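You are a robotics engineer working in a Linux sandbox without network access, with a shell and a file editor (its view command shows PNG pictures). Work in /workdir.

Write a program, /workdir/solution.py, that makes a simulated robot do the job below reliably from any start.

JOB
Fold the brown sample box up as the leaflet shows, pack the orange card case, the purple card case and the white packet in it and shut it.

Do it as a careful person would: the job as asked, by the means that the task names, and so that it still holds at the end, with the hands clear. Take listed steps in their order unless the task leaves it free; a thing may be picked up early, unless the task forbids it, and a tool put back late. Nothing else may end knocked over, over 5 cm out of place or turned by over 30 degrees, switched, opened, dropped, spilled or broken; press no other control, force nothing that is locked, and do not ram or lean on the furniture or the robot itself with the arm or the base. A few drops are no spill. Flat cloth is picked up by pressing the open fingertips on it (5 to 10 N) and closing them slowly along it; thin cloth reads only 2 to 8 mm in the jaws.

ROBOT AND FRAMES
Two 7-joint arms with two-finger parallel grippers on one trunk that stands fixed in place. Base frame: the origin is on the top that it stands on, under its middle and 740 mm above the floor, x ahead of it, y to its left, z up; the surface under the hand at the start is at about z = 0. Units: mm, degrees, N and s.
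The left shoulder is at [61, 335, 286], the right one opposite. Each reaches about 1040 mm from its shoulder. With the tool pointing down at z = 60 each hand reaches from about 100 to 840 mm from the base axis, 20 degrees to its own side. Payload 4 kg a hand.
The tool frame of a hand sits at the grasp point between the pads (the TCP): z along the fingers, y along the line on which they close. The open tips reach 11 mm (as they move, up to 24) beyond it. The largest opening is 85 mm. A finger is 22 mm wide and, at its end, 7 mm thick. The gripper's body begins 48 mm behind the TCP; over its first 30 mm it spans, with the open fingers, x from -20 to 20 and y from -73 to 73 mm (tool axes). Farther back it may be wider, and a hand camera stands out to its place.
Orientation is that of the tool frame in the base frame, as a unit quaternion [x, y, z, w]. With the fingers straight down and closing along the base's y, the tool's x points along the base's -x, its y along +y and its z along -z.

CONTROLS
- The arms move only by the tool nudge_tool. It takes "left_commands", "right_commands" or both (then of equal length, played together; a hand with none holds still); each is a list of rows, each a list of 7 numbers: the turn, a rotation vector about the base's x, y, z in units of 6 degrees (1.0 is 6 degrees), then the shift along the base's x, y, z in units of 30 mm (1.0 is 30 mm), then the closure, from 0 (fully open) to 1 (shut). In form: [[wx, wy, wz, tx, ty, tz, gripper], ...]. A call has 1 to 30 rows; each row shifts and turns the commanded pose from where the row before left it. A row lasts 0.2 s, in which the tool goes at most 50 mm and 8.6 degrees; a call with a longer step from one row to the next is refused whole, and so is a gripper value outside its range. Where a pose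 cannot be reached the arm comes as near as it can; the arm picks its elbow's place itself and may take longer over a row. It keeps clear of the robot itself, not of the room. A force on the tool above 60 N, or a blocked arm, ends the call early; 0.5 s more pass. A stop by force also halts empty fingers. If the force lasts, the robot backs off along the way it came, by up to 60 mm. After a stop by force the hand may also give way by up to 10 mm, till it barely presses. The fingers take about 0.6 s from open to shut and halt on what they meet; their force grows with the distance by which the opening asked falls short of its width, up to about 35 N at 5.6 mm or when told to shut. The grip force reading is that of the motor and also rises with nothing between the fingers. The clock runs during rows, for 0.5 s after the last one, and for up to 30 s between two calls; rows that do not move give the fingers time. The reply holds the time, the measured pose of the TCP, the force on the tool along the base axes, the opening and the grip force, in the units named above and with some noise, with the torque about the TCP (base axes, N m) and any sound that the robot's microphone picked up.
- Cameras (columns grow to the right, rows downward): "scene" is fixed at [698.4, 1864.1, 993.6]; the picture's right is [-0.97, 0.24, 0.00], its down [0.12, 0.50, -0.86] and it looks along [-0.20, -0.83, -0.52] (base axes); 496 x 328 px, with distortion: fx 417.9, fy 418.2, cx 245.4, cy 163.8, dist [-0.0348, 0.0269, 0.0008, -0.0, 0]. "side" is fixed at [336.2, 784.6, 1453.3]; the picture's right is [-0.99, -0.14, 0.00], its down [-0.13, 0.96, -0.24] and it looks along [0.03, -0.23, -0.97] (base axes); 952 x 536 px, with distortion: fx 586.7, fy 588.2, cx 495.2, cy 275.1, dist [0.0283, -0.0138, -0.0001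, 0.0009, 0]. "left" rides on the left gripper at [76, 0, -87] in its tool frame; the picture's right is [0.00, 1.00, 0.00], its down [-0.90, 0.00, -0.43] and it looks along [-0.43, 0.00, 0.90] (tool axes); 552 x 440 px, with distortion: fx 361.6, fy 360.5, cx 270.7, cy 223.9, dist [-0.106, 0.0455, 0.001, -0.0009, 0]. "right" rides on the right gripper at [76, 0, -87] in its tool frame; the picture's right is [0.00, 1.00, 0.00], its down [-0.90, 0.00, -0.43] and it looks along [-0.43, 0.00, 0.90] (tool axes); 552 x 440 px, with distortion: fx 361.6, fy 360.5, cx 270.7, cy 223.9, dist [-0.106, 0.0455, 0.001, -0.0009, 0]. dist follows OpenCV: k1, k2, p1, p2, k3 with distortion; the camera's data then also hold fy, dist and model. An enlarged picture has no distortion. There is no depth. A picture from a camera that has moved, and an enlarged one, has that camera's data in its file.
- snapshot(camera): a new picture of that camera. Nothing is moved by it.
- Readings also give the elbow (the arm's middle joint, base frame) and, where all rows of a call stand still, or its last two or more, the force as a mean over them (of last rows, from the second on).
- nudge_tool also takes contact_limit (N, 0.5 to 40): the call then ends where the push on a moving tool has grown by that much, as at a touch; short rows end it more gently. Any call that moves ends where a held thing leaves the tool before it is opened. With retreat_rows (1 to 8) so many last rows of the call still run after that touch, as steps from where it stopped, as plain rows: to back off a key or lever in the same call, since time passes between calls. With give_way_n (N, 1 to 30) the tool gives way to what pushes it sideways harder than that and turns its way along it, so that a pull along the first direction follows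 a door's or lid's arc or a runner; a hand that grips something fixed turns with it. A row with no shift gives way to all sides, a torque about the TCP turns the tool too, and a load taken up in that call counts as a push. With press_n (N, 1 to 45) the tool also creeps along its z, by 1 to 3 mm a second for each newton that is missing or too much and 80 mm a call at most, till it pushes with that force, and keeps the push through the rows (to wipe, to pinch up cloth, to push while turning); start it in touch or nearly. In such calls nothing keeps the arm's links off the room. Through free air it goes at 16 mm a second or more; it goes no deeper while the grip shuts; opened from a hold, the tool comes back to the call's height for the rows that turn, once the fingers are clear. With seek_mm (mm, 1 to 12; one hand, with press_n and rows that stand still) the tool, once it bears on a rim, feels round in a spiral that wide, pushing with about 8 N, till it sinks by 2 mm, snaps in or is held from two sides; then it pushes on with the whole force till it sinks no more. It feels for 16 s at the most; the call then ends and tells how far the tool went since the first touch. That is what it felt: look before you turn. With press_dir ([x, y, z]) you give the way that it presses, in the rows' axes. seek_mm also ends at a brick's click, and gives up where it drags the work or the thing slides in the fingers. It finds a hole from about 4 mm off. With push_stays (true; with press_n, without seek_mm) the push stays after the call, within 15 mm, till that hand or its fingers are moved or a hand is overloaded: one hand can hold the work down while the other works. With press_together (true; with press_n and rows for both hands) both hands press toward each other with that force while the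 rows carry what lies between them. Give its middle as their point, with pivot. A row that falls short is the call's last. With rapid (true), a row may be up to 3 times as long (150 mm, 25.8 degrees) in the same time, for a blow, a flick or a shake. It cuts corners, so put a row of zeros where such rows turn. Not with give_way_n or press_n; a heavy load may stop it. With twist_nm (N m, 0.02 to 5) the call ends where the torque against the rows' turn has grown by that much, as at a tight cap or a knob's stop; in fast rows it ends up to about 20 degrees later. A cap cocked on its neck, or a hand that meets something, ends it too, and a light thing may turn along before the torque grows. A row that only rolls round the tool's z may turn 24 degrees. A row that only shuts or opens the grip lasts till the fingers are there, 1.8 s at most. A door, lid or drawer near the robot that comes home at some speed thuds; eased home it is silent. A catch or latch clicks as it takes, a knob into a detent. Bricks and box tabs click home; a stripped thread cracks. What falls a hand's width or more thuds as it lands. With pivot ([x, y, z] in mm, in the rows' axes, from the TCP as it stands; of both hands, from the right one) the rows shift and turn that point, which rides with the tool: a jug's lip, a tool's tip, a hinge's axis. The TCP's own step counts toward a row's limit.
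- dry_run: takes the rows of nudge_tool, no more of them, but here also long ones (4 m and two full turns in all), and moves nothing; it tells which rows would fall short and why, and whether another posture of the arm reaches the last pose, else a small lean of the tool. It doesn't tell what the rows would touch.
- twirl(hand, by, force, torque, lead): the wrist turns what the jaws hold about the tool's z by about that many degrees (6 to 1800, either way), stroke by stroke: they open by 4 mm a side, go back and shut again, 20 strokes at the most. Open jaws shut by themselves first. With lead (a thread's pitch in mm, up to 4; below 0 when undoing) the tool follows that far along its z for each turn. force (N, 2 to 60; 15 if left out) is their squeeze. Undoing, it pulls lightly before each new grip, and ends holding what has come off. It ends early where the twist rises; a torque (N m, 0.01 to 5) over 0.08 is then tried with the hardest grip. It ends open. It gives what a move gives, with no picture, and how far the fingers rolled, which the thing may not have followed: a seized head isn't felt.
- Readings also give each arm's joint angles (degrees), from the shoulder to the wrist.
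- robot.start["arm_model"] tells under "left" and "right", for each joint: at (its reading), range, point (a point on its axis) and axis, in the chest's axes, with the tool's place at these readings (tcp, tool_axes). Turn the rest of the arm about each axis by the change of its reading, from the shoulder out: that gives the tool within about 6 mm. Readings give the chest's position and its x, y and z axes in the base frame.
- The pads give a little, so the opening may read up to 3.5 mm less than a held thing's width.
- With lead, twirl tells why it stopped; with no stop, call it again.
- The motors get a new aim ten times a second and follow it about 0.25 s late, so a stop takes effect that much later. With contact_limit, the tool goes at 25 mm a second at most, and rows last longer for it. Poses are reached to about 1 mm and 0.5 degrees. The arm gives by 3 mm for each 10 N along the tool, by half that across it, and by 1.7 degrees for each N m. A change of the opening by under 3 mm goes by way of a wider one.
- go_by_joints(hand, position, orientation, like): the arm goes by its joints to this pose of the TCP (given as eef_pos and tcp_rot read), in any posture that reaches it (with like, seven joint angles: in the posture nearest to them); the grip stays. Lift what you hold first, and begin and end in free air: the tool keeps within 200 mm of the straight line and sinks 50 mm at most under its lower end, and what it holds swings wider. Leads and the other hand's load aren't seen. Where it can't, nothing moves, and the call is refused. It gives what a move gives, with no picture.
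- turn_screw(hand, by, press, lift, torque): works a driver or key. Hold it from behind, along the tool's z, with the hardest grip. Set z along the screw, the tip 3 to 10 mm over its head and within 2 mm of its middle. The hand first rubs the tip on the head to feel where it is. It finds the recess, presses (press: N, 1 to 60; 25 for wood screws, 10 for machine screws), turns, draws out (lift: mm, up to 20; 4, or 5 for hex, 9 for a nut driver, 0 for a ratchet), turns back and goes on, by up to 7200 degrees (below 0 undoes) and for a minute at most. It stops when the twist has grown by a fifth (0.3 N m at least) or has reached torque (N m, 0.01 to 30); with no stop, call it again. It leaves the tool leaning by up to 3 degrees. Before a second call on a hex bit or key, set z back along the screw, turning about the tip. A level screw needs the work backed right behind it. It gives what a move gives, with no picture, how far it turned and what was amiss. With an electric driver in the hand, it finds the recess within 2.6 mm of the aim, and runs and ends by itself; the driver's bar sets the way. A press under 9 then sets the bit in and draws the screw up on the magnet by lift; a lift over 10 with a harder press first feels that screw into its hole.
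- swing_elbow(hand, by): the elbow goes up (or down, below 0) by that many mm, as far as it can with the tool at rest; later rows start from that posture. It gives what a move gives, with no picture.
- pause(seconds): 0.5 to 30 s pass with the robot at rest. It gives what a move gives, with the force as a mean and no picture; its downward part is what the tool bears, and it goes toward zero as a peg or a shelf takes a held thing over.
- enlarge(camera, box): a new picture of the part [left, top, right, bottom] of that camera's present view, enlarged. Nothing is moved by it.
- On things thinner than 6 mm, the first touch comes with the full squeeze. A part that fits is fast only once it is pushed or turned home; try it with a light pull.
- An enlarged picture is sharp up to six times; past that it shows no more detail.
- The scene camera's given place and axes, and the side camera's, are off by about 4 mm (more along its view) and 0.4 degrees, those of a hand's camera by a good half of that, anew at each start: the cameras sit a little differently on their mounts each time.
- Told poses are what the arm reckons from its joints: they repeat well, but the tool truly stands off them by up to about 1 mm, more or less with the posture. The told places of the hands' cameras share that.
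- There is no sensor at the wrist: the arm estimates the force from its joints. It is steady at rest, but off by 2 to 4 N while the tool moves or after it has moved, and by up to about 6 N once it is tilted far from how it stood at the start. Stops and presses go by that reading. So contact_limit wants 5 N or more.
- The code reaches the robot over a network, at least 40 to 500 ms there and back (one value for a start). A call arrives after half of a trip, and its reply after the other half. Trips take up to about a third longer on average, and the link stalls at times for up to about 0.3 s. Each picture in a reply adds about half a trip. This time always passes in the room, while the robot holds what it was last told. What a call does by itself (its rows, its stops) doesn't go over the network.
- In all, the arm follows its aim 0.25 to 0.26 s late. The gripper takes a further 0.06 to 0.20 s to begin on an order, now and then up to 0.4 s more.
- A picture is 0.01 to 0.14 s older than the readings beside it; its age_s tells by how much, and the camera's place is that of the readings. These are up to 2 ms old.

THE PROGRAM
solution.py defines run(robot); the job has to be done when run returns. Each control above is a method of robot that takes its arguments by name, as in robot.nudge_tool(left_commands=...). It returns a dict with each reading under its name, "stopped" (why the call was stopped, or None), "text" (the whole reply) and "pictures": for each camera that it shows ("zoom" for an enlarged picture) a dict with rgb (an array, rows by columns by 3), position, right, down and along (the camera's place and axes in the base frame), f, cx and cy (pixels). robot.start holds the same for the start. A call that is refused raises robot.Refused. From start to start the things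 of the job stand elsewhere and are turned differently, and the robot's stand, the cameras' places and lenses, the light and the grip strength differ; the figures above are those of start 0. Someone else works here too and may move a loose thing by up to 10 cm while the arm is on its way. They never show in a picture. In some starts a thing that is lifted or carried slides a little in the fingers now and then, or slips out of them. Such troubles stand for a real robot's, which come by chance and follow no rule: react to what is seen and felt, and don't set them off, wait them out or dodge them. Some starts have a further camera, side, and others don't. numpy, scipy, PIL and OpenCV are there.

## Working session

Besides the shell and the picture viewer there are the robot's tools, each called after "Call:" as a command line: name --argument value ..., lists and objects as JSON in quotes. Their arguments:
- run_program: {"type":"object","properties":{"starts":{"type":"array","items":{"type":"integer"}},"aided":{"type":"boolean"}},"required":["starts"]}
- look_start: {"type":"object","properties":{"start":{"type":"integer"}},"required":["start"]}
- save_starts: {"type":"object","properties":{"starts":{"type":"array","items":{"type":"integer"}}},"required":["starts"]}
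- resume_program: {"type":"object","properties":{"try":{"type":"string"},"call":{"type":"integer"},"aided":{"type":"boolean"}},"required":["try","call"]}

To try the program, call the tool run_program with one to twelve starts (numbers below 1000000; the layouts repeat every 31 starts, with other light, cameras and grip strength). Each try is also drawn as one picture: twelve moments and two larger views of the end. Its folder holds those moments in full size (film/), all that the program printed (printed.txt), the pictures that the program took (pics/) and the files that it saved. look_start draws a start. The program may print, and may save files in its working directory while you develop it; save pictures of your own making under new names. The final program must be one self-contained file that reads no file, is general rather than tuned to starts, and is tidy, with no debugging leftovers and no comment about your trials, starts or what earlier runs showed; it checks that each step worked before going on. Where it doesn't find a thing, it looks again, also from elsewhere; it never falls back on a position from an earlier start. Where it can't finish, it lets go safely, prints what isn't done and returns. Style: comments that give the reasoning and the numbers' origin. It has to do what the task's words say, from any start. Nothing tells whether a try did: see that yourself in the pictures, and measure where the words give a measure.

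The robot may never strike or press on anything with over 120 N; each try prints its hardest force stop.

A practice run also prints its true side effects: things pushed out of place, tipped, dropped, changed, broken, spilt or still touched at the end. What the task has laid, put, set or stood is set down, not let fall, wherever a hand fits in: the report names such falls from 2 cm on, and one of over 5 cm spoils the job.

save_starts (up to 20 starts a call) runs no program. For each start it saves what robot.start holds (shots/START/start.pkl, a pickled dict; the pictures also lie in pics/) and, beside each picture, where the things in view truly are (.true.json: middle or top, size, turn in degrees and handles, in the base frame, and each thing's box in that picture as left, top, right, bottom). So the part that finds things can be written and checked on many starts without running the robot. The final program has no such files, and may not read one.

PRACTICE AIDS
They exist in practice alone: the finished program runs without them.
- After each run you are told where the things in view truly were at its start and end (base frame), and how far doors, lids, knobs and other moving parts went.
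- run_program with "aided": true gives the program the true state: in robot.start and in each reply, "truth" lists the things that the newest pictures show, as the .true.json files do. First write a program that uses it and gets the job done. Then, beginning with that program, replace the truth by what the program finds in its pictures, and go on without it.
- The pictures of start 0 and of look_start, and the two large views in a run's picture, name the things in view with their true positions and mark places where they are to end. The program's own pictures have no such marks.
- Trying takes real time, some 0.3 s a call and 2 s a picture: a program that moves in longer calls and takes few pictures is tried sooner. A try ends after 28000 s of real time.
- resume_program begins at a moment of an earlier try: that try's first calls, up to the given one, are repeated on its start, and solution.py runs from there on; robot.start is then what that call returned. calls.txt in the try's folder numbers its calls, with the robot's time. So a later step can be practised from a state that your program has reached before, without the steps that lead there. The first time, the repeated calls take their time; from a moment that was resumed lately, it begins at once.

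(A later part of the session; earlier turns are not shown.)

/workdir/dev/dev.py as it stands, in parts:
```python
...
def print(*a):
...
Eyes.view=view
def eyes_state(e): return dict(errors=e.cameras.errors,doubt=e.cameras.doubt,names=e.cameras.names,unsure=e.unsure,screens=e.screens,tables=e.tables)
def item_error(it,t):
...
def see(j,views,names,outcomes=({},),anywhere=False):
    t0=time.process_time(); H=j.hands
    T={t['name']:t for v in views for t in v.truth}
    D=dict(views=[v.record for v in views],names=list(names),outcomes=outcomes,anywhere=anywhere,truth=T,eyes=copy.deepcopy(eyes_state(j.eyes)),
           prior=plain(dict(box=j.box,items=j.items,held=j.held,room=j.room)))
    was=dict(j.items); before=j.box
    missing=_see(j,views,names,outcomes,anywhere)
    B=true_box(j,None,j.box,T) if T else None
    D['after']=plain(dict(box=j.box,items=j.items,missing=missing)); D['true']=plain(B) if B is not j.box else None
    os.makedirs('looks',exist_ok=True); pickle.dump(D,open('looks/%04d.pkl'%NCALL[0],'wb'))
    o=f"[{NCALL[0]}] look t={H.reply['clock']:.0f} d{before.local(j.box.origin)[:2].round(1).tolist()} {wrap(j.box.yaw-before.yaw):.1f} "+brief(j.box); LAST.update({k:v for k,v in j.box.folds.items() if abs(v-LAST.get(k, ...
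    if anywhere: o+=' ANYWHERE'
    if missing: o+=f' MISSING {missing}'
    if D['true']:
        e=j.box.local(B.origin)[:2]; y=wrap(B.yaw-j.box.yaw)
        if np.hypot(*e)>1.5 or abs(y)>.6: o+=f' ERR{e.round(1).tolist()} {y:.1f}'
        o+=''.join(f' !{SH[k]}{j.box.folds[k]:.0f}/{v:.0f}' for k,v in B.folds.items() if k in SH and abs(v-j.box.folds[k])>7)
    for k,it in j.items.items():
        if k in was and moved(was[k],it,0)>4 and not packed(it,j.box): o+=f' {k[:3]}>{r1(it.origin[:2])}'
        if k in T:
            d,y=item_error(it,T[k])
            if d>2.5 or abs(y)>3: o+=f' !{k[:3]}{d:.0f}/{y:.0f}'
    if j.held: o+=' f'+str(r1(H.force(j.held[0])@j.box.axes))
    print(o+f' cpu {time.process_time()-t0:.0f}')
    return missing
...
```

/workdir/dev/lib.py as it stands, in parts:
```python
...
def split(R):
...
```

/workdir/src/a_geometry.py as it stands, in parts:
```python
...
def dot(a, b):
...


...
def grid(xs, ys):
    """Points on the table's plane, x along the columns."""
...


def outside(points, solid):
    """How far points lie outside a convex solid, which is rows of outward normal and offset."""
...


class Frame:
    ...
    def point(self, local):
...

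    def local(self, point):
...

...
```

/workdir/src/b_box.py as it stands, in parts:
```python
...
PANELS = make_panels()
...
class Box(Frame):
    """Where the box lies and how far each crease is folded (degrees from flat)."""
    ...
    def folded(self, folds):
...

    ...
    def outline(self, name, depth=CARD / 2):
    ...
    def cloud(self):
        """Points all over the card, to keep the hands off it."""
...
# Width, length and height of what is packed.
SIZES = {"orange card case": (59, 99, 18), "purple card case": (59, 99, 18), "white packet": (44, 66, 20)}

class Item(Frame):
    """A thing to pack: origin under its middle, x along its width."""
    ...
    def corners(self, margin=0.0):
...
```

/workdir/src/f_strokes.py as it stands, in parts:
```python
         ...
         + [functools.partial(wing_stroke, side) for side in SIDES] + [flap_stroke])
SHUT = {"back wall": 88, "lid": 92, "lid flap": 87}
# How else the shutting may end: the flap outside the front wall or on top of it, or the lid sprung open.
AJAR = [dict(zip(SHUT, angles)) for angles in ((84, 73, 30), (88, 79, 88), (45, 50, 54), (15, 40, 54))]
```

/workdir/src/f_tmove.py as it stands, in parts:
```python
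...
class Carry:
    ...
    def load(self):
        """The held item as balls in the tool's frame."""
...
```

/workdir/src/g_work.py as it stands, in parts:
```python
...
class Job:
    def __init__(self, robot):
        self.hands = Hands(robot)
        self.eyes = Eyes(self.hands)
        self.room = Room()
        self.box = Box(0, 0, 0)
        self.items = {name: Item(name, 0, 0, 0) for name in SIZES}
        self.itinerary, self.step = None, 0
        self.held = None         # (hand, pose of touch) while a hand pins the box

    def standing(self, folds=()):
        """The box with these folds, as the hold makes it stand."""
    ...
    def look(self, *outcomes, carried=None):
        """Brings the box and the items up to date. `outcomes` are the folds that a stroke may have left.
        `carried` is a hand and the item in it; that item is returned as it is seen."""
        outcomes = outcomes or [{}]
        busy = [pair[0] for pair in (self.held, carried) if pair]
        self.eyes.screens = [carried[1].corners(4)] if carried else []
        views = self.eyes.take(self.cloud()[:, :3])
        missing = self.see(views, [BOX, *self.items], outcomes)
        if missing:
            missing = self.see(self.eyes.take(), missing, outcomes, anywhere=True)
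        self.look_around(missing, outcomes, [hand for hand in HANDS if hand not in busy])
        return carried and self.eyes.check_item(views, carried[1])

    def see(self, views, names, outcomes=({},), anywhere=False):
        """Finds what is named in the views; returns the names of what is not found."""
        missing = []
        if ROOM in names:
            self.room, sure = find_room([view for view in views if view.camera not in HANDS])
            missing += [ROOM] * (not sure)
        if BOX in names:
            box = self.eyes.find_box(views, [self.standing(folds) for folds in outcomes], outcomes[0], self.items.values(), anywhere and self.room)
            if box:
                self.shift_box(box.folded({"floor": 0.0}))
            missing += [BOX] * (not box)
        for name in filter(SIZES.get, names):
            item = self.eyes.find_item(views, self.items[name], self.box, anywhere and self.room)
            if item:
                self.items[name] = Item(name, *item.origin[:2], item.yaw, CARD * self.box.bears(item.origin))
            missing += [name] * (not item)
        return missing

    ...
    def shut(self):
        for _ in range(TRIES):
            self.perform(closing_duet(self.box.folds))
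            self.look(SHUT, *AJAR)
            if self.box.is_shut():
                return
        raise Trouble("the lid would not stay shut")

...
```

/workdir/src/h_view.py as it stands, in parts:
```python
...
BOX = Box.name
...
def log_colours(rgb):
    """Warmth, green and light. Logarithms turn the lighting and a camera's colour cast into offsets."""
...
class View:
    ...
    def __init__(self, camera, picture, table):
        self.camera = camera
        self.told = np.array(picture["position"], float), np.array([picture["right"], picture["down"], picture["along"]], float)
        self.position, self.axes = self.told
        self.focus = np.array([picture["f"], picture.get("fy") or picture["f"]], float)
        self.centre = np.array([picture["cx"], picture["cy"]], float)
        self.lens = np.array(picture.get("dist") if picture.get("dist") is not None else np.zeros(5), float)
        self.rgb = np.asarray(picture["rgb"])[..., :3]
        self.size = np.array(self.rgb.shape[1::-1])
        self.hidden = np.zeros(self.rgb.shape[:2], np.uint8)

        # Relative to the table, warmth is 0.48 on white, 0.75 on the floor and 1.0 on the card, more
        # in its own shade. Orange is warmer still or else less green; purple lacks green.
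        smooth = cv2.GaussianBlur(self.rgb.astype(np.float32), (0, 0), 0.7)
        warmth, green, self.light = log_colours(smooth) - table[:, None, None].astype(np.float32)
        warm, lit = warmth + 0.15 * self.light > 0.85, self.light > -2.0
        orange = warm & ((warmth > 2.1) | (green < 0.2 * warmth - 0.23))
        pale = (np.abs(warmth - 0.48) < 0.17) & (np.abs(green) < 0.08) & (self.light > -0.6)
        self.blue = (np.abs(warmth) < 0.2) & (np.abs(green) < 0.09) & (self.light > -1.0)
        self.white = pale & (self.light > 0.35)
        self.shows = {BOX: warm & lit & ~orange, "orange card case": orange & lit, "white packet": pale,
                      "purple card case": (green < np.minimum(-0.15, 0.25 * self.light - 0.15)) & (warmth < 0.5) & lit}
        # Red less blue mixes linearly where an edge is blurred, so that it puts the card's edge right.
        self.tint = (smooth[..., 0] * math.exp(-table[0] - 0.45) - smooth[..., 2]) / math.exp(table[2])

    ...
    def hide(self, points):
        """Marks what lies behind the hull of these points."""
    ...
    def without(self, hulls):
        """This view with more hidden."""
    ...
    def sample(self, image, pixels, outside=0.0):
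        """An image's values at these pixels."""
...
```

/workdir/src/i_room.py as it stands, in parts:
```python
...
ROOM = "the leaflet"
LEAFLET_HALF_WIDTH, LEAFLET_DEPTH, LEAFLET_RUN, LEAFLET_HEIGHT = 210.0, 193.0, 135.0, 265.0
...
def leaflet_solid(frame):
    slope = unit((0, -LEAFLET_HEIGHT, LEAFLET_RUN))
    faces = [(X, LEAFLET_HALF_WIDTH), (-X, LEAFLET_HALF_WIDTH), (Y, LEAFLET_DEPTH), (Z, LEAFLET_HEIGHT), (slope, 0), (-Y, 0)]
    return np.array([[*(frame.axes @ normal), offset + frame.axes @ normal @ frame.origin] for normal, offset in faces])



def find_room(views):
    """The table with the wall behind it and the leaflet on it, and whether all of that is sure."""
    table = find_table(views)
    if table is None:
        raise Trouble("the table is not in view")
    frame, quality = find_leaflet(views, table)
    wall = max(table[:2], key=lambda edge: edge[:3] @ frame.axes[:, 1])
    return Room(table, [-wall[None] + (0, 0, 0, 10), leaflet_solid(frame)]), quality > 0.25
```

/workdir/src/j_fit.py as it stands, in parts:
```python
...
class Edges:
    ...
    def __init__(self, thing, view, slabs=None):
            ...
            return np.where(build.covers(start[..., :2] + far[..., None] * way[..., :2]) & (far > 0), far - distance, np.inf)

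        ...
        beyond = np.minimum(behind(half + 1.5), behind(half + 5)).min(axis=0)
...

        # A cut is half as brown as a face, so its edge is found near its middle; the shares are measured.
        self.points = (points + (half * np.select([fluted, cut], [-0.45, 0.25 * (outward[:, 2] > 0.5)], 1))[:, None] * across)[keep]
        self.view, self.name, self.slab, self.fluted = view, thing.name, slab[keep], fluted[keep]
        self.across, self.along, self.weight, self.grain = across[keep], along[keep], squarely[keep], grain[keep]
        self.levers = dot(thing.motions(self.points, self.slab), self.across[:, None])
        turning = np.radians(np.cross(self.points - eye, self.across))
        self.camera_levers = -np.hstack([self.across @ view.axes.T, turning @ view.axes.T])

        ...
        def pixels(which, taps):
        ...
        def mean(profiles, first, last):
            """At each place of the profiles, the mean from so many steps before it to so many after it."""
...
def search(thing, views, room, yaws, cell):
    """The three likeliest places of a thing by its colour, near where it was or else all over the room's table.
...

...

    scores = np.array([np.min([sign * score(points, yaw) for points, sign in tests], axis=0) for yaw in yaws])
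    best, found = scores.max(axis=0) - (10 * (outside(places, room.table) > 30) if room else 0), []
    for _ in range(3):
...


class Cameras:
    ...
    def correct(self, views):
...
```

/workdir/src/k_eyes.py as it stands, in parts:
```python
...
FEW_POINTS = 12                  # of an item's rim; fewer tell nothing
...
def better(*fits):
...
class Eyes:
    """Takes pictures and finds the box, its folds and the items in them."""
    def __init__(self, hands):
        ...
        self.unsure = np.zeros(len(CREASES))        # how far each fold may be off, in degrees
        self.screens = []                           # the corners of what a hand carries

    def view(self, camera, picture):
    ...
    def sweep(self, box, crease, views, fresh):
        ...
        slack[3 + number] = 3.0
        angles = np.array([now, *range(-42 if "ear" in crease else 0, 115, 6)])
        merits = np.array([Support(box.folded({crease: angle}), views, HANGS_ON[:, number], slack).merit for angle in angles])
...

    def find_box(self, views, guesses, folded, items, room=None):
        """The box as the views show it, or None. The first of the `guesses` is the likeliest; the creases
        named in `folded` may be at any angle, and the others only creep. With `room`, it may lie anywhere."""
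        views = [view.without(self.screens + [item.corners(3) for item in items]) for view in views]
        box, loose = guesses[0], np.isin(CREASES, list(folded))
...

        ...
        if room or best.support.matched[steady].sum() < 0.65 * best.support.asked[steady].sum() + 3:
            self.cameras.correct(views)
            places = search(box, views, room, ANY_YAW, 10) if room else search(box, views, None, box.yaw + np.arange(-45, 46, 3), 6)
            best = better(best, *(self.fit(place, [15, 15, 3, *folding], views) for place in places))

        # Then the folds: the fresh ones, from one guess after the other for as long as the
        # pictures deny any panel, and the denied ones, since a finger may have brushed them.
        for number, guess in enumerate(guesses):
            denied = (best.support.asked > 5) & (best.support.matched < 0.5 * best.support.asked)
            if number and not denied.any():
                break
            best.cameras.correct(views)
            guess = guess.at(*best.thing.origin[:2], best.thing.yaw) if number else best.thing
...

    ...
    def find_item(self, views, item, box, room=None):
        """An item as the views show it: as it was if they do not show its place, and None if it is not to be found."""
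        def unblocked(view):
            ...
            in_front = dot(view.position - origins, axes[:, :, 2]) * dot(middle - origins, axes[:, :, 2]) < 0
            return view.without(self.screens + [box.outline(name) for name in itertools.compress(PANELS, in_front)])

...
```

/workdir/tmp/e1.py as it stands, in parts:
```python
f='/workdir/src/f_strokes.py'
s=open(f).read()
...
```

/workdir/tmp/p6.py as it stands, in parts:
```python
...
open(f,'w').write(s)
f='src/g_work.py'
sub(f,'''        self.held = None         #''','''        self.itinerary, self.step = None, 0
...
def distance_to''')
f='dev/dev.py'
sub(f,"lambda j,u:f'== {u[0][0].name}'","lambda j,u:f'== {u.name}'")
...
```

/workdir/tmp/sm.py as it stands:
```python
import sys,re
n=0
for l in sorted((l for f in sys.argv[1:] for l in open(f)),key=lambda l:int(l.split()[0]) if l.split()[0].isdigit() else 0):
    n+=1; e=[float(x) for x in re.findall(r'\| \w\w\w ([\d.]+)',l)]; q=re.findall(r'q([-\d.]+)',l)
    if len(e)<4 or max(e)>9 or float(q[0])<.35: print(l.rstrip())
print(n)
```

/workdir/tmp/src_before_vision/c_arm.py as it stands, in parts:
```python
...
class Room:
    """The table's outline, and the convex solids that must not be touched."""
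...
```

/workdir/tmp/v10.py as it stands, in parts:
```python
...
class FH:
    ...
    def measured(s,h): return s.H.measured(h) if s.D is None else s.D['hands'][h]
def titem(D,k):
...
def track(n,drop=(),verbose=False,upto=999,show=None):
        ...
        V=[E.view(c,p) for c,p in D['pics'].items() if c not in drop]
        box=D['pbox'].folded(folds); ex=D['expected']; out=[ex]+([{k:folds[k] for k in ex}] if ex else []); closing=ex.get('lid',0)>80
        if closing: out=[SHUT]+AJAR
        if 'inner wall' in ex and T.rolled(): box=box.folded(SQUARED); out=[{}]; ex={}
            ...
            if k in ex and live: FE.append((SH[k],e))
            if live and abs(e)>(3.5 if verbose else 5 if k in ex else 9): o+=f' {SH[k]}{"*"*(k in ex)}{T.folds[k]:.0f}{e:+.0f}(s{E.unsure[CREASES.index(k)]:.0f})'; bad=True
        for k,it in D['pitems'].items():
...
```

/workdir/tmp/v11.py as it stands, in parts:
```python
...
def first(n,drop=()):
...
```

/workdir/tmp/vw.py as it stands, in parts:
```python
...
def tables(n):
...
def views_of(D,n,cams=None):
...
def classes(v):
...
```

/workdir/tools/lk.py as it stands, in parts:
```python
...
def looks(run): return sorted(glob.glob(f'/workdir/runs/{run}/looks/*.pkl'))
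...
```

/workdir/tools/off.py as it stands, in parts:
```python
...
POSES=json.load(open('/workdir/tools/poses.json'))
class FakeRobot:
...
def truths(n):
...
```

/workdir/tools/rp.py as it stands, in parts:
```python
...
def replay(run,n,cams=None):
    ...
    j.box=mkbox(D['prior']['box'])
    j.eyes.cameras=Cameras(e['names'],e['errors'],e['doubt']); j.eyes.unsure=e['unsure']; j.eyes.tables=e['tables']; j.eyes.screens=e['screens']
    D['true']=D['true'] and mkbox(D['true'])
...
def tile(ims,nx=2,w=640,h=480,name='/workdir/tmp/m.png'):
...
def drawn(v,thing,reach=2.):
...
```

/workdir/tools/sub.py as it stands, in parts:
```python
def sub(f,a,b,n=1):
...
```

```bash
cd /workdir/tmp; cat > v14.py <<'E'
import sys; sys.path.insert(0,'/workdir/tools')
from v10 import *
from rp import drawn,tile
ims=[]
for a in sys.argv[1:]:
    n,i,k=a.split('/'); n=int(n); i=int(i); k=[x for x in SIZES if x.startswith(k)][0]
    H=FH(n); E=Eyes(H); L=looks(f'078_start{n}')
    for f in L[max(0,i-4):i+1]:
        D=H.D=load(f); V=[E.view(c,p) for c,p in D['pics'].items()]
        F=E.find_box(V,[D['true']],{},[x for x in (titem(D,q) for q in D['pitems']) if x]) or D['true']
    it=D['pitems'][k]; x=titem(D,k) or it
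    fits=[]; _f=E.fit
    def fit(t,s,v): r=_f(t,s,v); fits.append((r,v)); return r
    E.fit=fit; G=E.find_item(V,it,F)
    print(a,'prior',it.origin.round(),'true',x.origin.round(),'local',F.local(x.origin).round(),[(r.thing.origin[:2].round().tolist(),f'{r.support.matched.sum():.0f}/{r.support.asked.sum():.0f}') for r,_ in fits])
    for v in fits[0][1]:
        px=v.pixels(x.corners(35)); lo=np.clip(px.min(0),0,v.size-30).astype(int); hi=np.clip(px.max(0),30,v.size).astype(int)
        ims.append(drawn(v,fits[0][0].thing)[lo[1]:max(hi[1],lo[1]+30),lo[0]:max(hi[0],lo[0]+30)])
tile(ims,4,320,240)
E
timeout 200 python3 v14.py 6/64/p 6/65/w 25/66/p 16/52/w 12/19/p
```

```text
6/64/p prior [287. 379.   3.] true [287. 379.   3.] local [62.  2.  3.] [([287.0, 379.0], '15/54'), ([283.0, 375.0], '23/62'), ([261.0, 348.0], '10/63'), ([147.0, 324.0], '0/19')]
6/65/w prior [338. 336.   3.] true [335. 338.   3.] local [-2.  6.  3.] [([334.0, 338.0], '35/71'), ([334.0, 339.0], '35/71'), ([302.0, 338.0], '9/56'), ([193.0, 326.0], '1/15')]
25/66/p prior [285. 379.   3.] true [285. 379.   3.] local [62.  3.  3.] [([285.0, 381.0], '48/88'), ([285.0, 381.0], '49/102'), ([307.0, 413.0], '10/78'), ([289.0, 351.0], '35/110')]
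16/52/w prior [ 234. -509.    0.] true [ 234. -509.    0.] local [-387.  -31.    0.] [([235.0, -508.0], '10/20'), ([231.0, -515.0], '6/14'), ([275.0, -539.0], '2/8'), ([339.0, -654.0], '0/5')]
12/19/p prior [ 305. -440.    0.] true [ 305. -440.    0.] local [-536.  159.    0.] [([305.0, -442.0], '12/22'), ([309.0, -430.0], '16/21'), ([319.0, -485.0], '3/18'), ([333.0, -410.0], '4/16')]
```

View /workdir/tmp/m.png

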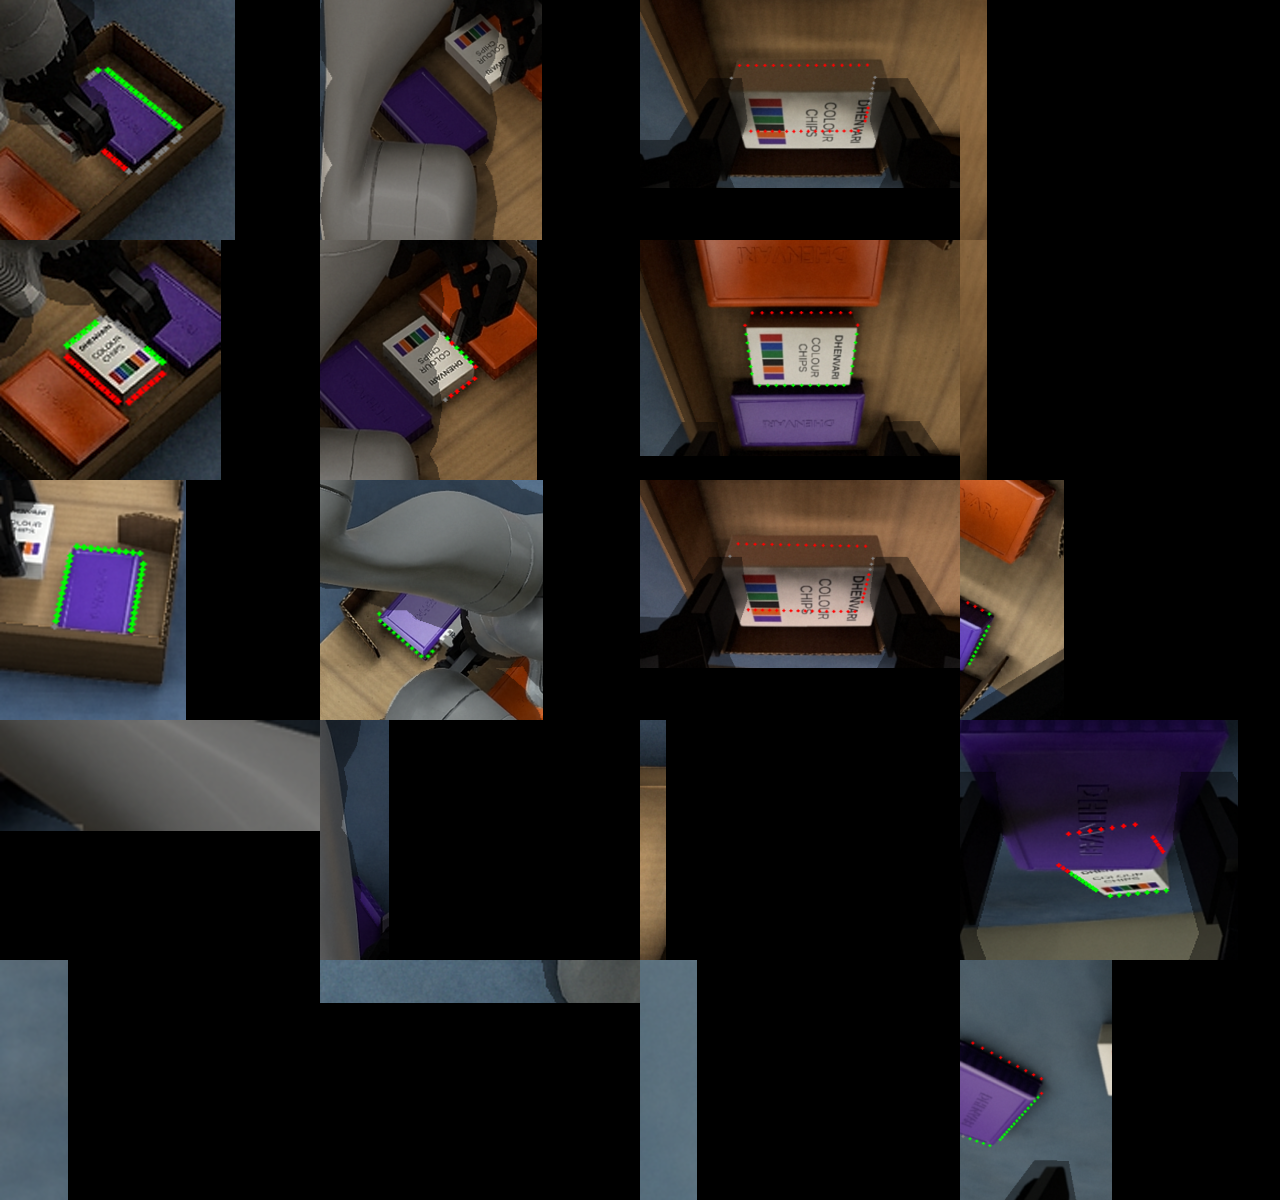

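```bash
cd /workdir && grep -n "class Room" -A32 src/c_arm.py
```

```text
141:class Room:
142-    """The table's outline, and the convex solids that must not be touched."""
143-
144-    def __init__(self, table=None, solids=()):
145-        self.table = table
146-        self.solids = list(solids)
147-
148-    def gaps(self, balls):
149-        """For each of n arms, the least gap to the room, the mast and the columns."""
150-        least = np.min([gaps(balls, MAST_BALLS), gaps(balls[:, :ELBOW], BASE_BALLS),
151-                        np.min(balls[:, FINGERS:, 2] - balls[:, FINGERS:, 3], axis=1) + 20], axis=0)
152-        for solid in self.solids:
153-            least = np.minimum(least, np.min(outside(balls, solid) - balls[..., 3], axis=1))
154-        return least
155-
156-    def floor_gaps(self, points, beneath=False):
157-        """How far points on the table are from what stands on it. With `beneath`, low ones may lie under the feet."""
158-        feet = [np.hypot(points[..., 0] - x, points[..., 1] - y) - radius + 1000 * (beneath & (points[..., 2] < CARD)) for x, y, radius in FEET]
159-        return np.min(feet + [outside(points[..., :3] * (1, 1, 0), solid) for solid in self.solids], axis=0)
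160-
```

```bash
cd /workdir && python3 - <<'P'
import sys; sys.path.insert(0,'tools')
from sub import *
sub('src/c_arm.py','''    """The table's outline, and the convex solids that must not be touched."""

    def __init__(self, table=None, solids=()):
        self.table = table
        self.solids = list(solids)
''','''    """The table's outline, the convex solids that must not be touched, and the corners of those that block the view."""

    def __init__(self, table=None, solids=(), screens=()):
        self.table, self.solids, self.screens = table, list(solids), list(screens)
''')
sub('src/i_room.py','''for normal, offset in faces])



def find_room''','''for normal, offset in faces])


def find_room''')
sub('src/i_room.py','''    return Room(table, [-wall[None] + (0, 0, 0, 10), leaflet_solid(frame)]), quality > 0.25''',
'''    wedge = [(-12, 0), (LEAFLET_RUN, LEAFLET_HEIGHT + 15), (LEAFLET_DEPTH, 0)]
    corners = frame.point([(s * (LEAFLET_HALF_WIDTH + 15), y, z) for s in (-1, 1) for y, z in wedge])
    return Room(table, [-wall[None] + (0, 0, 0, 10), leaflet_solid(frame)], [corners]), quality > 0.25''')
sub('src/k_eyes.py','''        self.screens = []                           # the corners of what a hand carries
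''','')
sub('src/k_eyes.py','view.without(self.screens + [item.corners(3) for item in items])','view.without(item.corners(3) for item in items)')
sub('src/k_eyes.py','view.without(self.screens + [box.outline(name) for name in itertools.compress(PANELS, in_front)])','view.without(map(box.outline, itertools.compress(PANELS, in_front)))')
sub('src/k_eyes.py','''        self.cameras.correct(views)
        if not room:
            fit = self.fit(item, [4, 4, 4], list(map(unblocked, views)))
            if fit.support.asked.sum() < FEW_POINTS:
                return item
            if fit.support.share > 0.6:
                return fit.thing
        fit = better(*(self.fit(place, [6, 6, 8], views) for place in search(item, views, room, np.arange(0, 180, 12), 8 if room else 5)))
        return fit.thing if fit.support.asked.sum() > FEW_POINTS and fit.support.share > 0.55 else None
''','''        self.cameras.correct(views)
        here = None if room else self.fit(item, [4, 4, 4], list(map(unblocked, views)))
        if here and here.support.asked.sum() < FEW_POINTS:
            return item
        if here and here.support.share > 0.6:
            return here.thing
        there = better(*(self.fit(place, [6, 6, 8], views) for place in search(item, views, room, np.arange(0, 180, 12), 8 if room else 5)))
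        if there.support.matched.sum() > 1.5 * FEW_POINTS and there.support.share > 0.7:
            return there.thing
        return item if here and here.support.share > 0.4 else None
''')
sub('src/k_eyes.py','''*range(-42 if "ear" in crease else 0, 115, 6)])''','''*range(-54 if "ear" in crease else 0, 157 if "side" in crease else 115, 6)])''')
sub('src/j_fit.py','''        # A cut is half as brown as a face, so its edge is found near its middle; the shares are measured.
        self.points = (points + (half * np.select([fluted, cut], [-0.45, 0.25 * (outward[:, 2] > 0.5)], 1))[:, None] * across)[keep]
''','''        # A cut is half as brown as a face, so its edge is found near its middle; the shares are measured.
        # An item's side that lies in deep shade has lost its colour, which then ends at the top's rim.
        own, light = (view.sample(image, view.pixels(points)) for image in (view.shows[thing.name], view.light))
        shaded = (thing.name != BOX) & (dot(outward, rays) < 0) & (own < 0.5) & (light < -0.3)
        self.points = (points + (half * np.select([fluted, cut, shaded], [-0.45, 0.25 * (outward[:, 2] > 0.5), -1], 1))[:, None] * across)[keep]
''')
sub('src/g_work.py','''        self.held = None         # (hand, pose of touch) while a hand pins the box
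''','''        self.held = None         # (hand, pose of touch) while a hand pins the box
        self.load = []           # the corners of what a hand carries
''')
sub('src/g_work.py','self.eyes.screens = [carried','self.load = [carried')
sub('src/g_work.py','''        if BOX in names:
            box =''','''        views = [view.without(self.room.screens + self.load) for view in views]
        if BOX in names:
            box =''')
sub('src/g_work.py','''            self.look(SHUT, *AJAR)
''','''            self.box = self.box.folded({"lid flap": 87})
            self.look(SHUT, *AJAR)
''')
sub('src/f_strokes.py','''SHUT = {"back wall": 88, "lid": 92, "lid flap": 87}''','''SHUT = {"back wall": 88, "lid": 92}''')
sub('src/f_strokes.py','''dict(zip(SHUT, angles))''','''dict(zip((*SHUT, "lid flap"), angles))''')
sub('dev/dev.py','screens=e.screens,','')
sub('dev/dev.py','held=j.held,room=j.room)','held=j.held,room=j.room,load=j.load)')
sub('tools/rp.py',"; j.eyes.screens=e['screens']","; j.room.__dict__.setdefault('screens',[])")
sub('tmp/v10.py',"if closing: out=[SHUT]+AJAR","if closing: out=[SHUT]+AJAR; box=box.folded({'lid flap':87})")
sub('tmp/v10.py',"        box=D['pbox']","        V=[v.without([titem(D,k).corners(4) for k in SIZES if titem(D,k) and k not in D['pitems'] and titem(D,k).origin[2]>10]) for v in V]\n        box=D['pbox']")
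sub('tmp/v10.py',"if live and abs(e)>","if live and k not in('wall top','inner wall') and abs(e)>")
P
cd tmp; (timeout 500 python3 v10.py 0 1 6 25 7 > o1.txt 2>&1; timeout 300 python3 v11.py $(seq 0 24) > o3.txt 2>&1 ) & cd /workdir/tmp; timeout 500 python3 v10.py 14 3 12 16 13 > o2.txt 2>&1;  timeout 300 python3 v11.py $(seq 25 50) > o4.txt 2>&1; wait; cat o1.txt o2.txt; python3 sm.py o3.txt o4.txt
```

```text
  0/7 0.4 -0.1 -0.02  RFE*-54+54(s2) t1.7
  0/74 -0.6 0.4 0.09 shut False/False 13 34 t3.0
  0/77 -0.6 0.4 -0.37 shut False/False 7 43 BW*13-6(s2) LID*34+10(s3) FL*54-11(s3) t1.6
  0/80 -0.2 0.8 0.11 shut False/False 14 41 t3.2
  0/83 -0.6 0.1 0.05 shut False/False 14 40 t2.7
0 rms [0.35 0.58 0.11] first [-0.3 -1.1 -0.3] fold rms 9.5 items 158 [0.5 0.3] cpu 37
  1/81 -0.6 0.4 0.24 shut True/True 88 92 LBE89-9(s2) t0.6
1 rms [0.58 0.44 0.09] first [ 0.2 -0.8 -0.1] fold rms 0.9 items 92 [0.8 0.4] cpu 25
  6/54 0.5 1.3 0.11  FL*10+9(s3) t0.4
  6/68 1.0 -0.1 0.02 shut False/False 10 41 t2.1
  6/71 0.6 0.0 0.18 shut False/False 12 43 t2.7
  6/74 0.7 0.8 0.10 shut False/False 11 45 t5.3
  6/77 0.0 0.2 -0.03 shut False/False 11 45 t2.8
6 rms [0.62 0.6  0.12] first [ 0.6 -1.6 -0.1] fold rms 2.0 items 28 [1.1 0.4] cpu 36
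  25/70 0.0 -0.5 0.07 shut False/False 9 44 FL*54-21(s1) t1.2
  25/71 -0.1 -0.0 0.03  FL54-19(s1) t0.2
  25/72 -0.1 0.0 0.03  FL54-18(s1) t0.2
  25/73 -0.2 0.5 0.02 shut False/False 5 52 LID*44+8(s3) FL*54-9(s3) t4.2
  25/74 -0.2 0.3 0.06  FL54-25(s2) t0.5
  25/75 -0.3 0.5 0.11  FL54-25(s1) t0.2
  25/76 -0.1 -0.1 0.30 shut False/False 10 48 FL*54-24(s1) t3.8
  25/77 0.1 0.3 0.13  FL54-23(s1) t0.2
  25/78 0.2 0.4 0.13  FL54-23(s1) t0.1
  25/79 0.4 -0.1 -0.09 shut False/False 12 84 FL*54+35(s2) t3.1
25 rms [0.41 0.44 0.1 ] first [-1.2  0.5  0.1] fold rms 8.7 items 110 [0.9 0.4] cpu 40
  7/70 0.1 -0.1 0.19 shut False/False 11 37 t2.8
  7/73 0.2 0.3 0.39 shut False/False -0 53 BW*12-12(s1) LID*36+17(s2) FL*52-20(s2) t1.8
  7/74 0.8 -0.1 0.11  LID36+15(s1) FL52-15(s1) t0.2
  7/75 0.9 0.2 0.10  LID36+14(s1) FL52-14(s1) t0.2
  7/76 0.2 -0.6 0.08 shut False/False 23 70 FL*54+33(s2) t1.3
  7/77 -1.1 -0.0 0.16  FL53+34(s4) t1.1
  7/81 0.0 0.2 0.19 shut False/False 12 44 t3.1
7 rms [0.35 0.31 0.2 ] first [-0.2 -0.1 -0.2] fold rms 7.1 items 164 [0.9 0.2] cpu 40
  14/64 -0.3 0.0 -0.16 shut False/False -7 60 BW*12-19(s2) LID*39+21(s2) FL*54-22(s1) t1.1
  14/65 -0.2 0.9 -0.24  LID39+15(s2) FL54-20(s1) t0.2
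  14/66 -0.2 1.4 -0.19  LID39+13(s2) FL54-19(s1) t0.1
  14/67 0.0 0.8 0.06 shut False/False 11 46 t3.8
  14/70 0.0 0.7 -0.07 shut False/False 10 46 t2.8
  14/73 0.2 0.6 -0.03 shut False/False -3 62 LID*46+17(s2) FL*54-19(s2) t1.9
14 rms [0.32 0.6  0.09] first [-0.2 -0.2 -0. ] fold rms 8.0 items 113 [1.  0.5] cpu 31
  3/65 -0.1 0.8 0.07 shut True/True 91 92 t0.4
3 rms [0.5  0.49 0.12] first [-0.7  0.5 -0.1] fold rms 1.6 items 166 [0.8 0.3] cpu 25
  12/0 2.2 -0.8 0.13  t0.2
  12/13 -0.0 0.2 -0.09  pur 3.9 0 t0.2
  12/16 0.0 0.2 -0.08  ora 6.5 1 t0.2
  12/19 -0.0 0.1 -0.10  pur 9.3 0 t0.3
  12/21 0.3 -0.7 -0.03  whi 4.6 1 t0.2
  12/64 0.6 0.4 -0.07  pur 7.9 0 t0.2
  12/73 0.8 -0.3 -0.14 shut False/False 8 40 t4.4
  12/76 0.6 0.3 0.17 shut False/False 7 42 t4.2
  12/79 0.3 0.3 0.05 shut False/False 12 41 FL*53+34(s2) t1.3
  12/80 0.5 -0.2 0.02  FL53+34(s2) t0.1
  12/81 0.6 0.2 0.16  FL53+34(s3) t0.1
  12/82 0.9 0.2 0.11 shut False/False 7 47 FL*53+34(s3) t1.1
12 rms [0.72 0.41 0.13] first [ 2.2 -0.8  0.1] fold rms 8.5 items 124 [1.7 0.4] cpu 33
  16/11 -0.4 -0.6 0.03  pur 7.0 0 t0.3
  16/53 -0.3 -0.9 0.02  pur 8.2 0 t0.2
16 rms [0.48 0.66 0.13] first [-0.2  0.3  0. ] fold rms 0.9 items 126 [1.3 0.4] cpu 22
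13 rms [0.52 0.88 0.13] first [-1.7 -0.2 -0.2] fold rms 1.1 items 105 [1.  0.3] cpu 23
5 q0.72  | bro 2.4 0 | ora 2.6 0 | pur 1.4 1 | whi MISSING  t2.0
13 q0.38  | bro 1.4 -0 | ora MISSING | pur 0.8 0 | whi 3.2 1 z  t1.9
28 q0.32  | bro 2.0 0 | ora 1.7 1 | pur 1.4 0 | whi 1.5 0  t2.0
38 q0.75  | bro 2.0 0 | ora 3.9 0 | pur 2.2 0 | whi MISSING  t1.7
40 q0.60  | bro 2.5 -0 | ora 3.0 0 | pur MISSING | whi 2.7 0  t1.8
49 q0.63  | bro 11.3 -0 | ora 1.1 1 | pur 1.3 -0 | whi 8.6 -0  t1.7
51
```

```bash
cd /workdir && python3 - <<'P'
import sys; sys.path.insert(0,'tools')
from sub import *
sub('src/k_eyes.py','if number and not denied.any():','if number == 1 and not denied.any():')
sub('src/k_eyes.py','''        # Then the folds: the fresh ones, from one guess after the other for as long as the
        # pictures deny any panel, and the denied ones, since a finger may have brushed them.''','''        # Then the folds: the fresh ones, and those that the pictures deny, since a finger may
        # have brushed them. The other guesses are tried if any panel is still denied after the first.''')
sub('src/f_strokes.py','(15, 40, 54)','(12, 42, 54)')
P
cd tmp; cat > v15.py <<'E'
import sys; sys.path.insert(0,'/workdir/tools')
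from vw import *
from rp import drawn,tile
ims=[]
for a in sys.argv[1:]:
    n,k=a.split('/'); n=int(n); k=[x for x in SIZES if x.startswith(k)][0]
    j=Job(FakeRobot(n)); E=j.eyes; V=[E.view(c,p) for c,p in E.whole.items()]; t=truths(n)[k]; x=Item(k,*t['centre'][:2],t['yaw'])
    j.see(V,[ROOM,BOX],anywhere=True); fits=[]; _f=E.fit
    def fit(t,s,v): r=_f(t,s,v); fits.append((r,v)); return r
    E.fit=fit; j.see(V,[k],anywhere=True); E.fit(x,[3,3,3],fits[0][1])
    print(a,'true',x.origin.round(),[(r.thing.origin[:2].round().tolist(),f'{r.support.matched.sum():.0f}/{r.support.asked.sum():.0f}') for r,_ in fits])
    for v in fits[0][1]:
        px=v.pixels(x.corners(70)); lo=np.clip(px.min(0),0,v.size-30).astype(int); hi=np.clip(px.max(0),30,v.size).astype(int)
        ims.append(classes(v)[lo[1]:max(hi[1],lo[1]+30),lo[0]:max(hi[0],lo[0]+30)])
tile(ims,4,280,200)
E
timeout 100 python3 v15.py 5/w 38/w 13/o 40/p
```

```text
5/w true [ 197. -522.    0.] [([484.0, 2.0], '33/100'), ([199.0, -509.0], '17/29'), ([529.0, -41.0], '28/100'), ([197.0, -523.0], '29/31')]
38/w true [299.  54.   0.] [([215.0, -635.0], '23/74'), ([-202.0, 182.0], '15/36'), ([265.0, -687.0], '17/73'), ([297.0, 54.0], '36/36')]
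13/o true [ 515. -406.    0.] [([344.0, -968.0], '0/0'), ([376.0, -936.0], '0/0'), ([408.0, -904.0], '0/0'), ([515.0, -406.0], '125/147')]
40/p true [ 166. -409.    0.] [([159.0, -405.0], '14/16'), ([178.0, -449.0], '3/3'), ([126.0, -369.0], '7/16'), ([166.0, -408.0], '15/16')]
```

View /workdir/tmp/m.png

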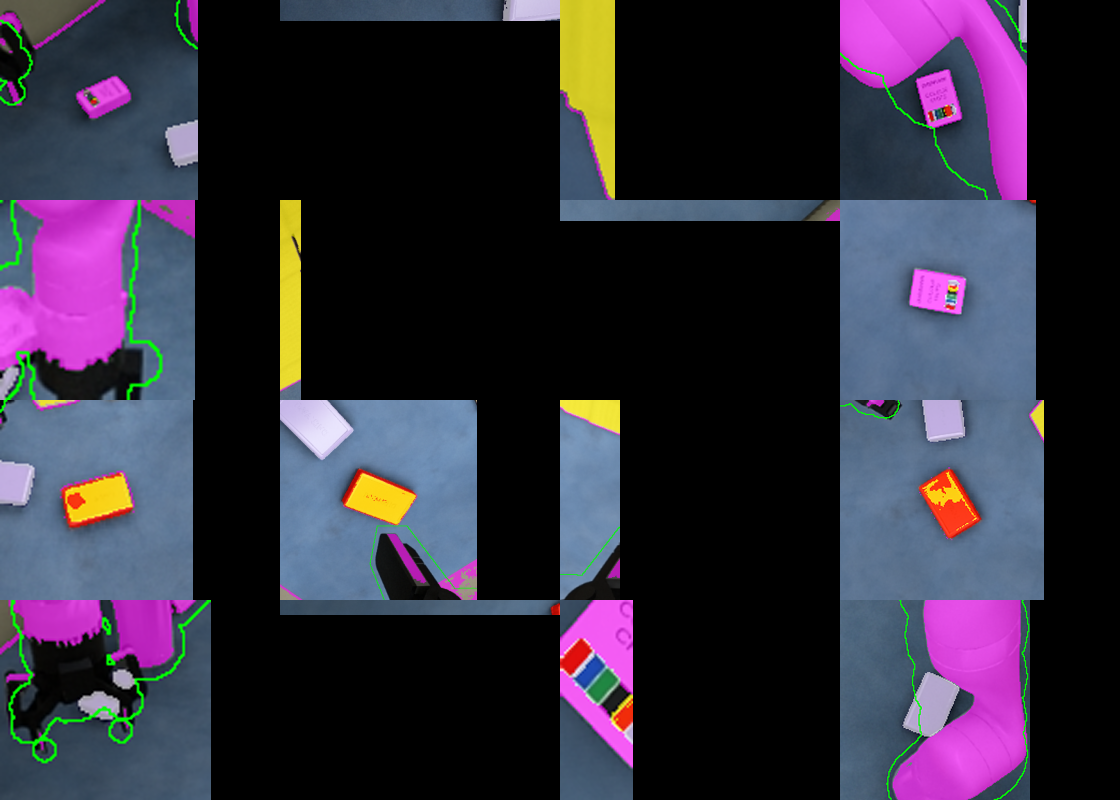

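```bash
cd /workdir/tmp; cat > v16.py <<'E'
import sys; sys.path.insert(0,'/workdir/tools')
from vw import *
from rp import drawn,tile
ims=[]
for n,P in ((5,[(484,2,20),(529,-41,20)]),(38,[(215,-635,20),(265,-687,20)])):
    j=Job(FakeRobot(n)); E=j.eyes; V=[E.view(c,p) for c,p in E.whole.items()]
    for v in V:
        im=classes(v)
        for p in P: cv2.circle(im,tuple(np.round(v.pixels(np.array(p,float))).astype(int)),8,(255,0,0),2)
        ims.append(im)
tile(ims,4,400,300)
# colours of orange tops and card over all starts
O=[];C=[]
for n in range(51):
    j=Job(FakeRobot(n)); E=j.eyes; T=truths(n)
    for c,p in E.whole.items():
        v=E.view(c,p); sm=cv2.GaussianBlur(v.rgb.astype(np.float32),(0,0),.7); L=log_colours(sm)-E.tables[c][:,None,None]
        t=T.get('orange card case')
        for pts,out in ((t and Item('orange card case',*t['centre'][:2],t['yaw']).point(grid(np.linspace(-18,18,4),np.linspace(-36,36,6)).reshape(-1,3)+(0,0,18)),O),(Box(*POSES[str(n%31)]).point(grid(np.linspace(-100,100,6),np.linspace(-140,260,8)).reshape(-1,3)) if n<31 else None,C)):
            if pts is None: continue
            px=v.pixels(pts); ok=(v.sample(v.hidden,px,1)==0)&(v.sample(v.shows[BOX]|v.shows['orange card case'],px)>.9)
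            if ok.sum()>5: out.append([n,list(E.whole).index(c),*[np.median(v.sample(x,px)[ok]) for x in (*L,sm[...,0])],v.sample(v.shows['orange card case'],px)[ok].mean()])
np.set_printoptions(precision=2,suppress=True,linewidth=150)
O=np.array(O);C=np.array(C)
print(O[np.argsort(O[:,-1])[:8]]); print('orange',np.percentile(O[:,2:],[0,5,50,95,100],axis=0)); print('card',np.percentile(C[:,2:],[0,5,50,95,100],axis=0))
E
timeout 200 python3 v16.py
```

```text
[[ 13.     1.     1.91   0.22   0.05 251.16   0.  ]
 [  0.     3.     1.59   0.1    0.29 253.85   0.1 ]
 [ 13.     0.     1.86   0.2    0.1  239.89   0.13]
 [ 10.     1.     1.15   0.01   0.38 240.12   0.26]
 [ 13.     3.     1.9    0.15   0.13 252.26   0.68]
 [  0.     2.     1.31   0.03   0.47 234.81   0.7 ]
 [ 44.     0.     2.1    0.24   0.03 253.88   0.73]
 [ 25.     2.     1.37   0.02   0.44 254.22   0.75]]
orange [[  1.02  -0.12  -0.47 155.     0.  ]
 [  1.18  -0.07  -0.44 181.61   0.81]
 [  2.23   0.16   0.04 218.49   1.  ]
 [  3.44   0.65   0.62 251.55   1.  ]
 [  3.77   0.8    0.7  254.78   1.  ]]
card [[  0.86   0.05   0.15 116.44   0.  ]
 [  0.92   0.05   0.23 124.5    0.  ]
 [  1.03   0.07   0.34 148.96   0.  ]
 [  1.07   0.08   0.44 191.91   0.  ]
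 [  1.08   0.08   0.5  219.04   0.  ]]
```

View /workdir/tmp/m.png

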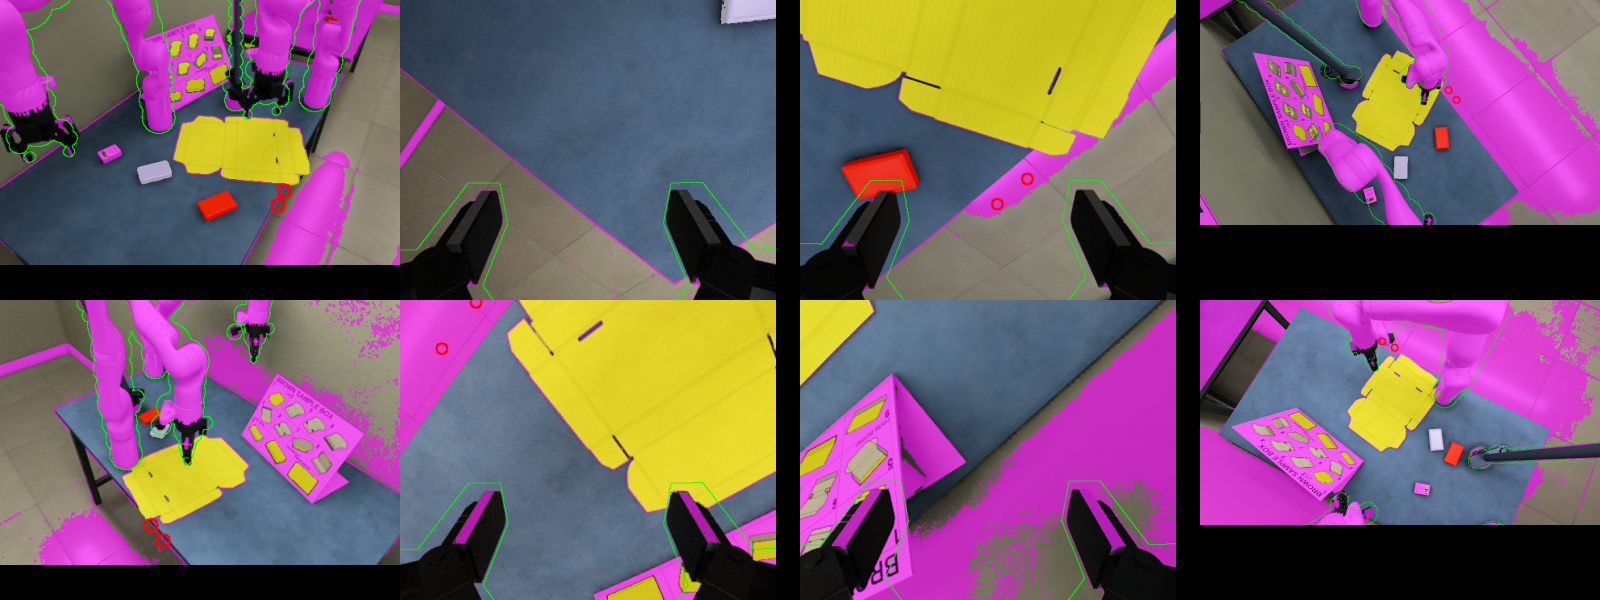

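```bash
cd /workdir/tmp; cat > v17.py <<'E'
import sys; sys.path.insert(0,'/workdir/tools')
from vw import *
A=[]
for n in (0,1,6,25,7,14,3,12,16,13):
    for f in looks(f'078_start{n}')[10::9]:
        D=load(f)
        for v in views_of(D,n):
            v=v.without([Item(k,*t['centre'][:2],t['yaw'],t['foot_top_z'][0]).corners(25) for k,t in D['truth'].items() if k in SIZES])
            m=v.without([]); m.hidden[:]=0; m.hide(D['true'].cloud())
            L=log_colours(cv2.GaussianBlur(v.rgb.astype(np.float32),(0,0),.7))-tables(n)[v.camera][:,None,None]
            A.append(L[:,(m.hidden>0)&(v.hidden==0)&v.shows[BOX]][:,::7].T)
A=np.vstack(A)
for lo in np.arange(-1,.6,.2):
    s=A[(A[:,2]>lo)&(A[:,2]<lo+.2)]; print(f'{lo:.1f}',len(s),np.percentile(s[:,0],[50,95,99,99.9]).round(2),np.percentile(s[:,1]-.2*s[:,0],[.1,1,50]).round(2))
E
timeout 200 python3 v17.py
```

```text
-1.0 44694 [1.28 1.6  1.77 1.87] [-0.22 -0.2  -0.14]
-0.8 67174 [1.22 1.48 1.61 1.75] [-0.21 -0.2  -0.15]
-0.6 107198 [1.16 1.35 1.45 1.56] [-0.21 -0.19 -0.15]
-0.4 188570 [1.11 1.24 1.34 1.42] [-0.2  -0.18 -0.15]
-0.2 353851 [1.07 1.17 1.21 1.34] [-0.19 -0.17 -0.14]
-0.0 657714 [1.04 1.12 1.15 1.19] [-0.17 -0.16 -0.14]
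0.2 896504 [1.01 1.09 1.11 1.15] [-0.16 -0.16 -0.14]
0.4 260250 [1.01 1.07 1.08 1.1 ] [-0.16 -0.16 -0.14]
```

```bash
cd /workdir && python3 - <<'P'
import sys; sys.path.insert(0,'tools')
from sub import *
sub('src/h_view.py','((warmth > 2.1) |','((warmth > np.clip(1.35 - 0.8 * self.light, 1.35, 2.1)) |')
sub('src/j_fit.py','''(10 * (outside(places, room.table) > 30) if room else 0), []''','''(10 * (outside(places, room.table) > -20) if room else 0), []''')
sub('src/k_eyes.py','there.support.matched.sum() > 1.5 * FEW_POINTS','there.support.matched.sum() > FEW_POINTS')
P
cd tmp; (timeout 300 python3 v11.py $(seq 0 24) > o3.txt 2>&1;timeout 300 python3 v11.py side $(seq 0 24) > o1.txt 2>&1 ) & cd /workdir/tmp;  timeout 300 python3 v11.py $(seq 25 50) > o4.txt 2>&1; timeout 300 python3 v11.py side $(seq 25 50) > o2.txt 2>&1; wait;  python3 sm.py o3.txt o4.txt; python3 sm.py o1.txt o2.txt
```

```text
5 q0.72  | bro 2.4 0 | ora 2.6 0 | pur 1.4 1 | whi 534.4 51  t1.9
28 q0.32  | bro 2.0 0 | ora 1.7 1 | pur 1.4 0 | whi 1.5 0  t1.8
49 q0.63  | bro 11.3 -0 | ora 1.1 1 | pur 1.3 -0 | whi 8.6 -0  t1.6
51
0 q0.60 18 2 | bro 0.8 0 | ora 2.6 0 | pur 2.6 0 | whi MISSING  t1.6
3 q0.83  | bro 2.9 0 | ora 0.8 -0 | pur 0.9 -0 | whi MISSING  t1.3
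5 q0.76  | bro 0.7 0 | ora 0.8 0 | pur 5.0 -1 | whi MISSING  t1.4
7 q0.56 13 1 | bro 2.2 -0 | ora MISSING | pur 3.9 3 | whi 1.5 0  t1.3
11 q0.74  | bro 0.4 0 | ora 4.4 -0 | pur 2.7 -1 | whi MISSING  t1.3
13 q0.33  | bro 1.7 -0 | ora 4.3 0 | pur 0.9 0 | whi 6.2 -7 z  t1.3
14 q0.76 7 -1 | bro 0.5 0 | ora 7.1 -2 | pur 3.2 -7 | whi MISSING  t1.2
16 q0.74  | bro 1.6 0 | ora 2.6 -1 | pur 3.1 1 | whi MISSING  t1.3
21 q0.78  | bro 2.3 0 | ora 1.7 -0 | pur MISSING | whi 5.4 1  t1.2
23 q0.75  | bro 0.8 1 | ora 4.3 0 | pur 1.3 -0 | whi MISSING  t1.4
24 q0.78  | bro 1.9 0 | ora 2.1 -0 | pur 2.9 0 | whi MISSING  t1.4
36 q0.65  | bro 1.9 0 | ora 1.5 0 | pur 0.8 -0 | whi 12.2 86  t1.4
38 q0.58  | bro 1.2 0 | ora MISSING | pur MISSING | whi 697.5 58  t1.3
40 q0.67  | bro 3.0 -0 | ora 3.4 0 | pur MISSING | whi 3.4 -0  t1.3
43 q0.51  | bro MISSING | ora 24.6 1 | pur 25.7 -0 | whi 25.0 1  t1.3
46 q0.53 22 3 | bro 3.5 1 | ora 1.1 -1 | pur 1.4 0 | whi 37.2 -10  t1.3
49 q0.56  | bro 12.5 0 | ora 2.4 0 | pur MISSING | whi 8.6 4  t1.2
50 q0.89 20 0 | bro 1.5 -0 | ora 2.2 1 | pur 1.3 -1 | whi MISSING  t1.2
51
```

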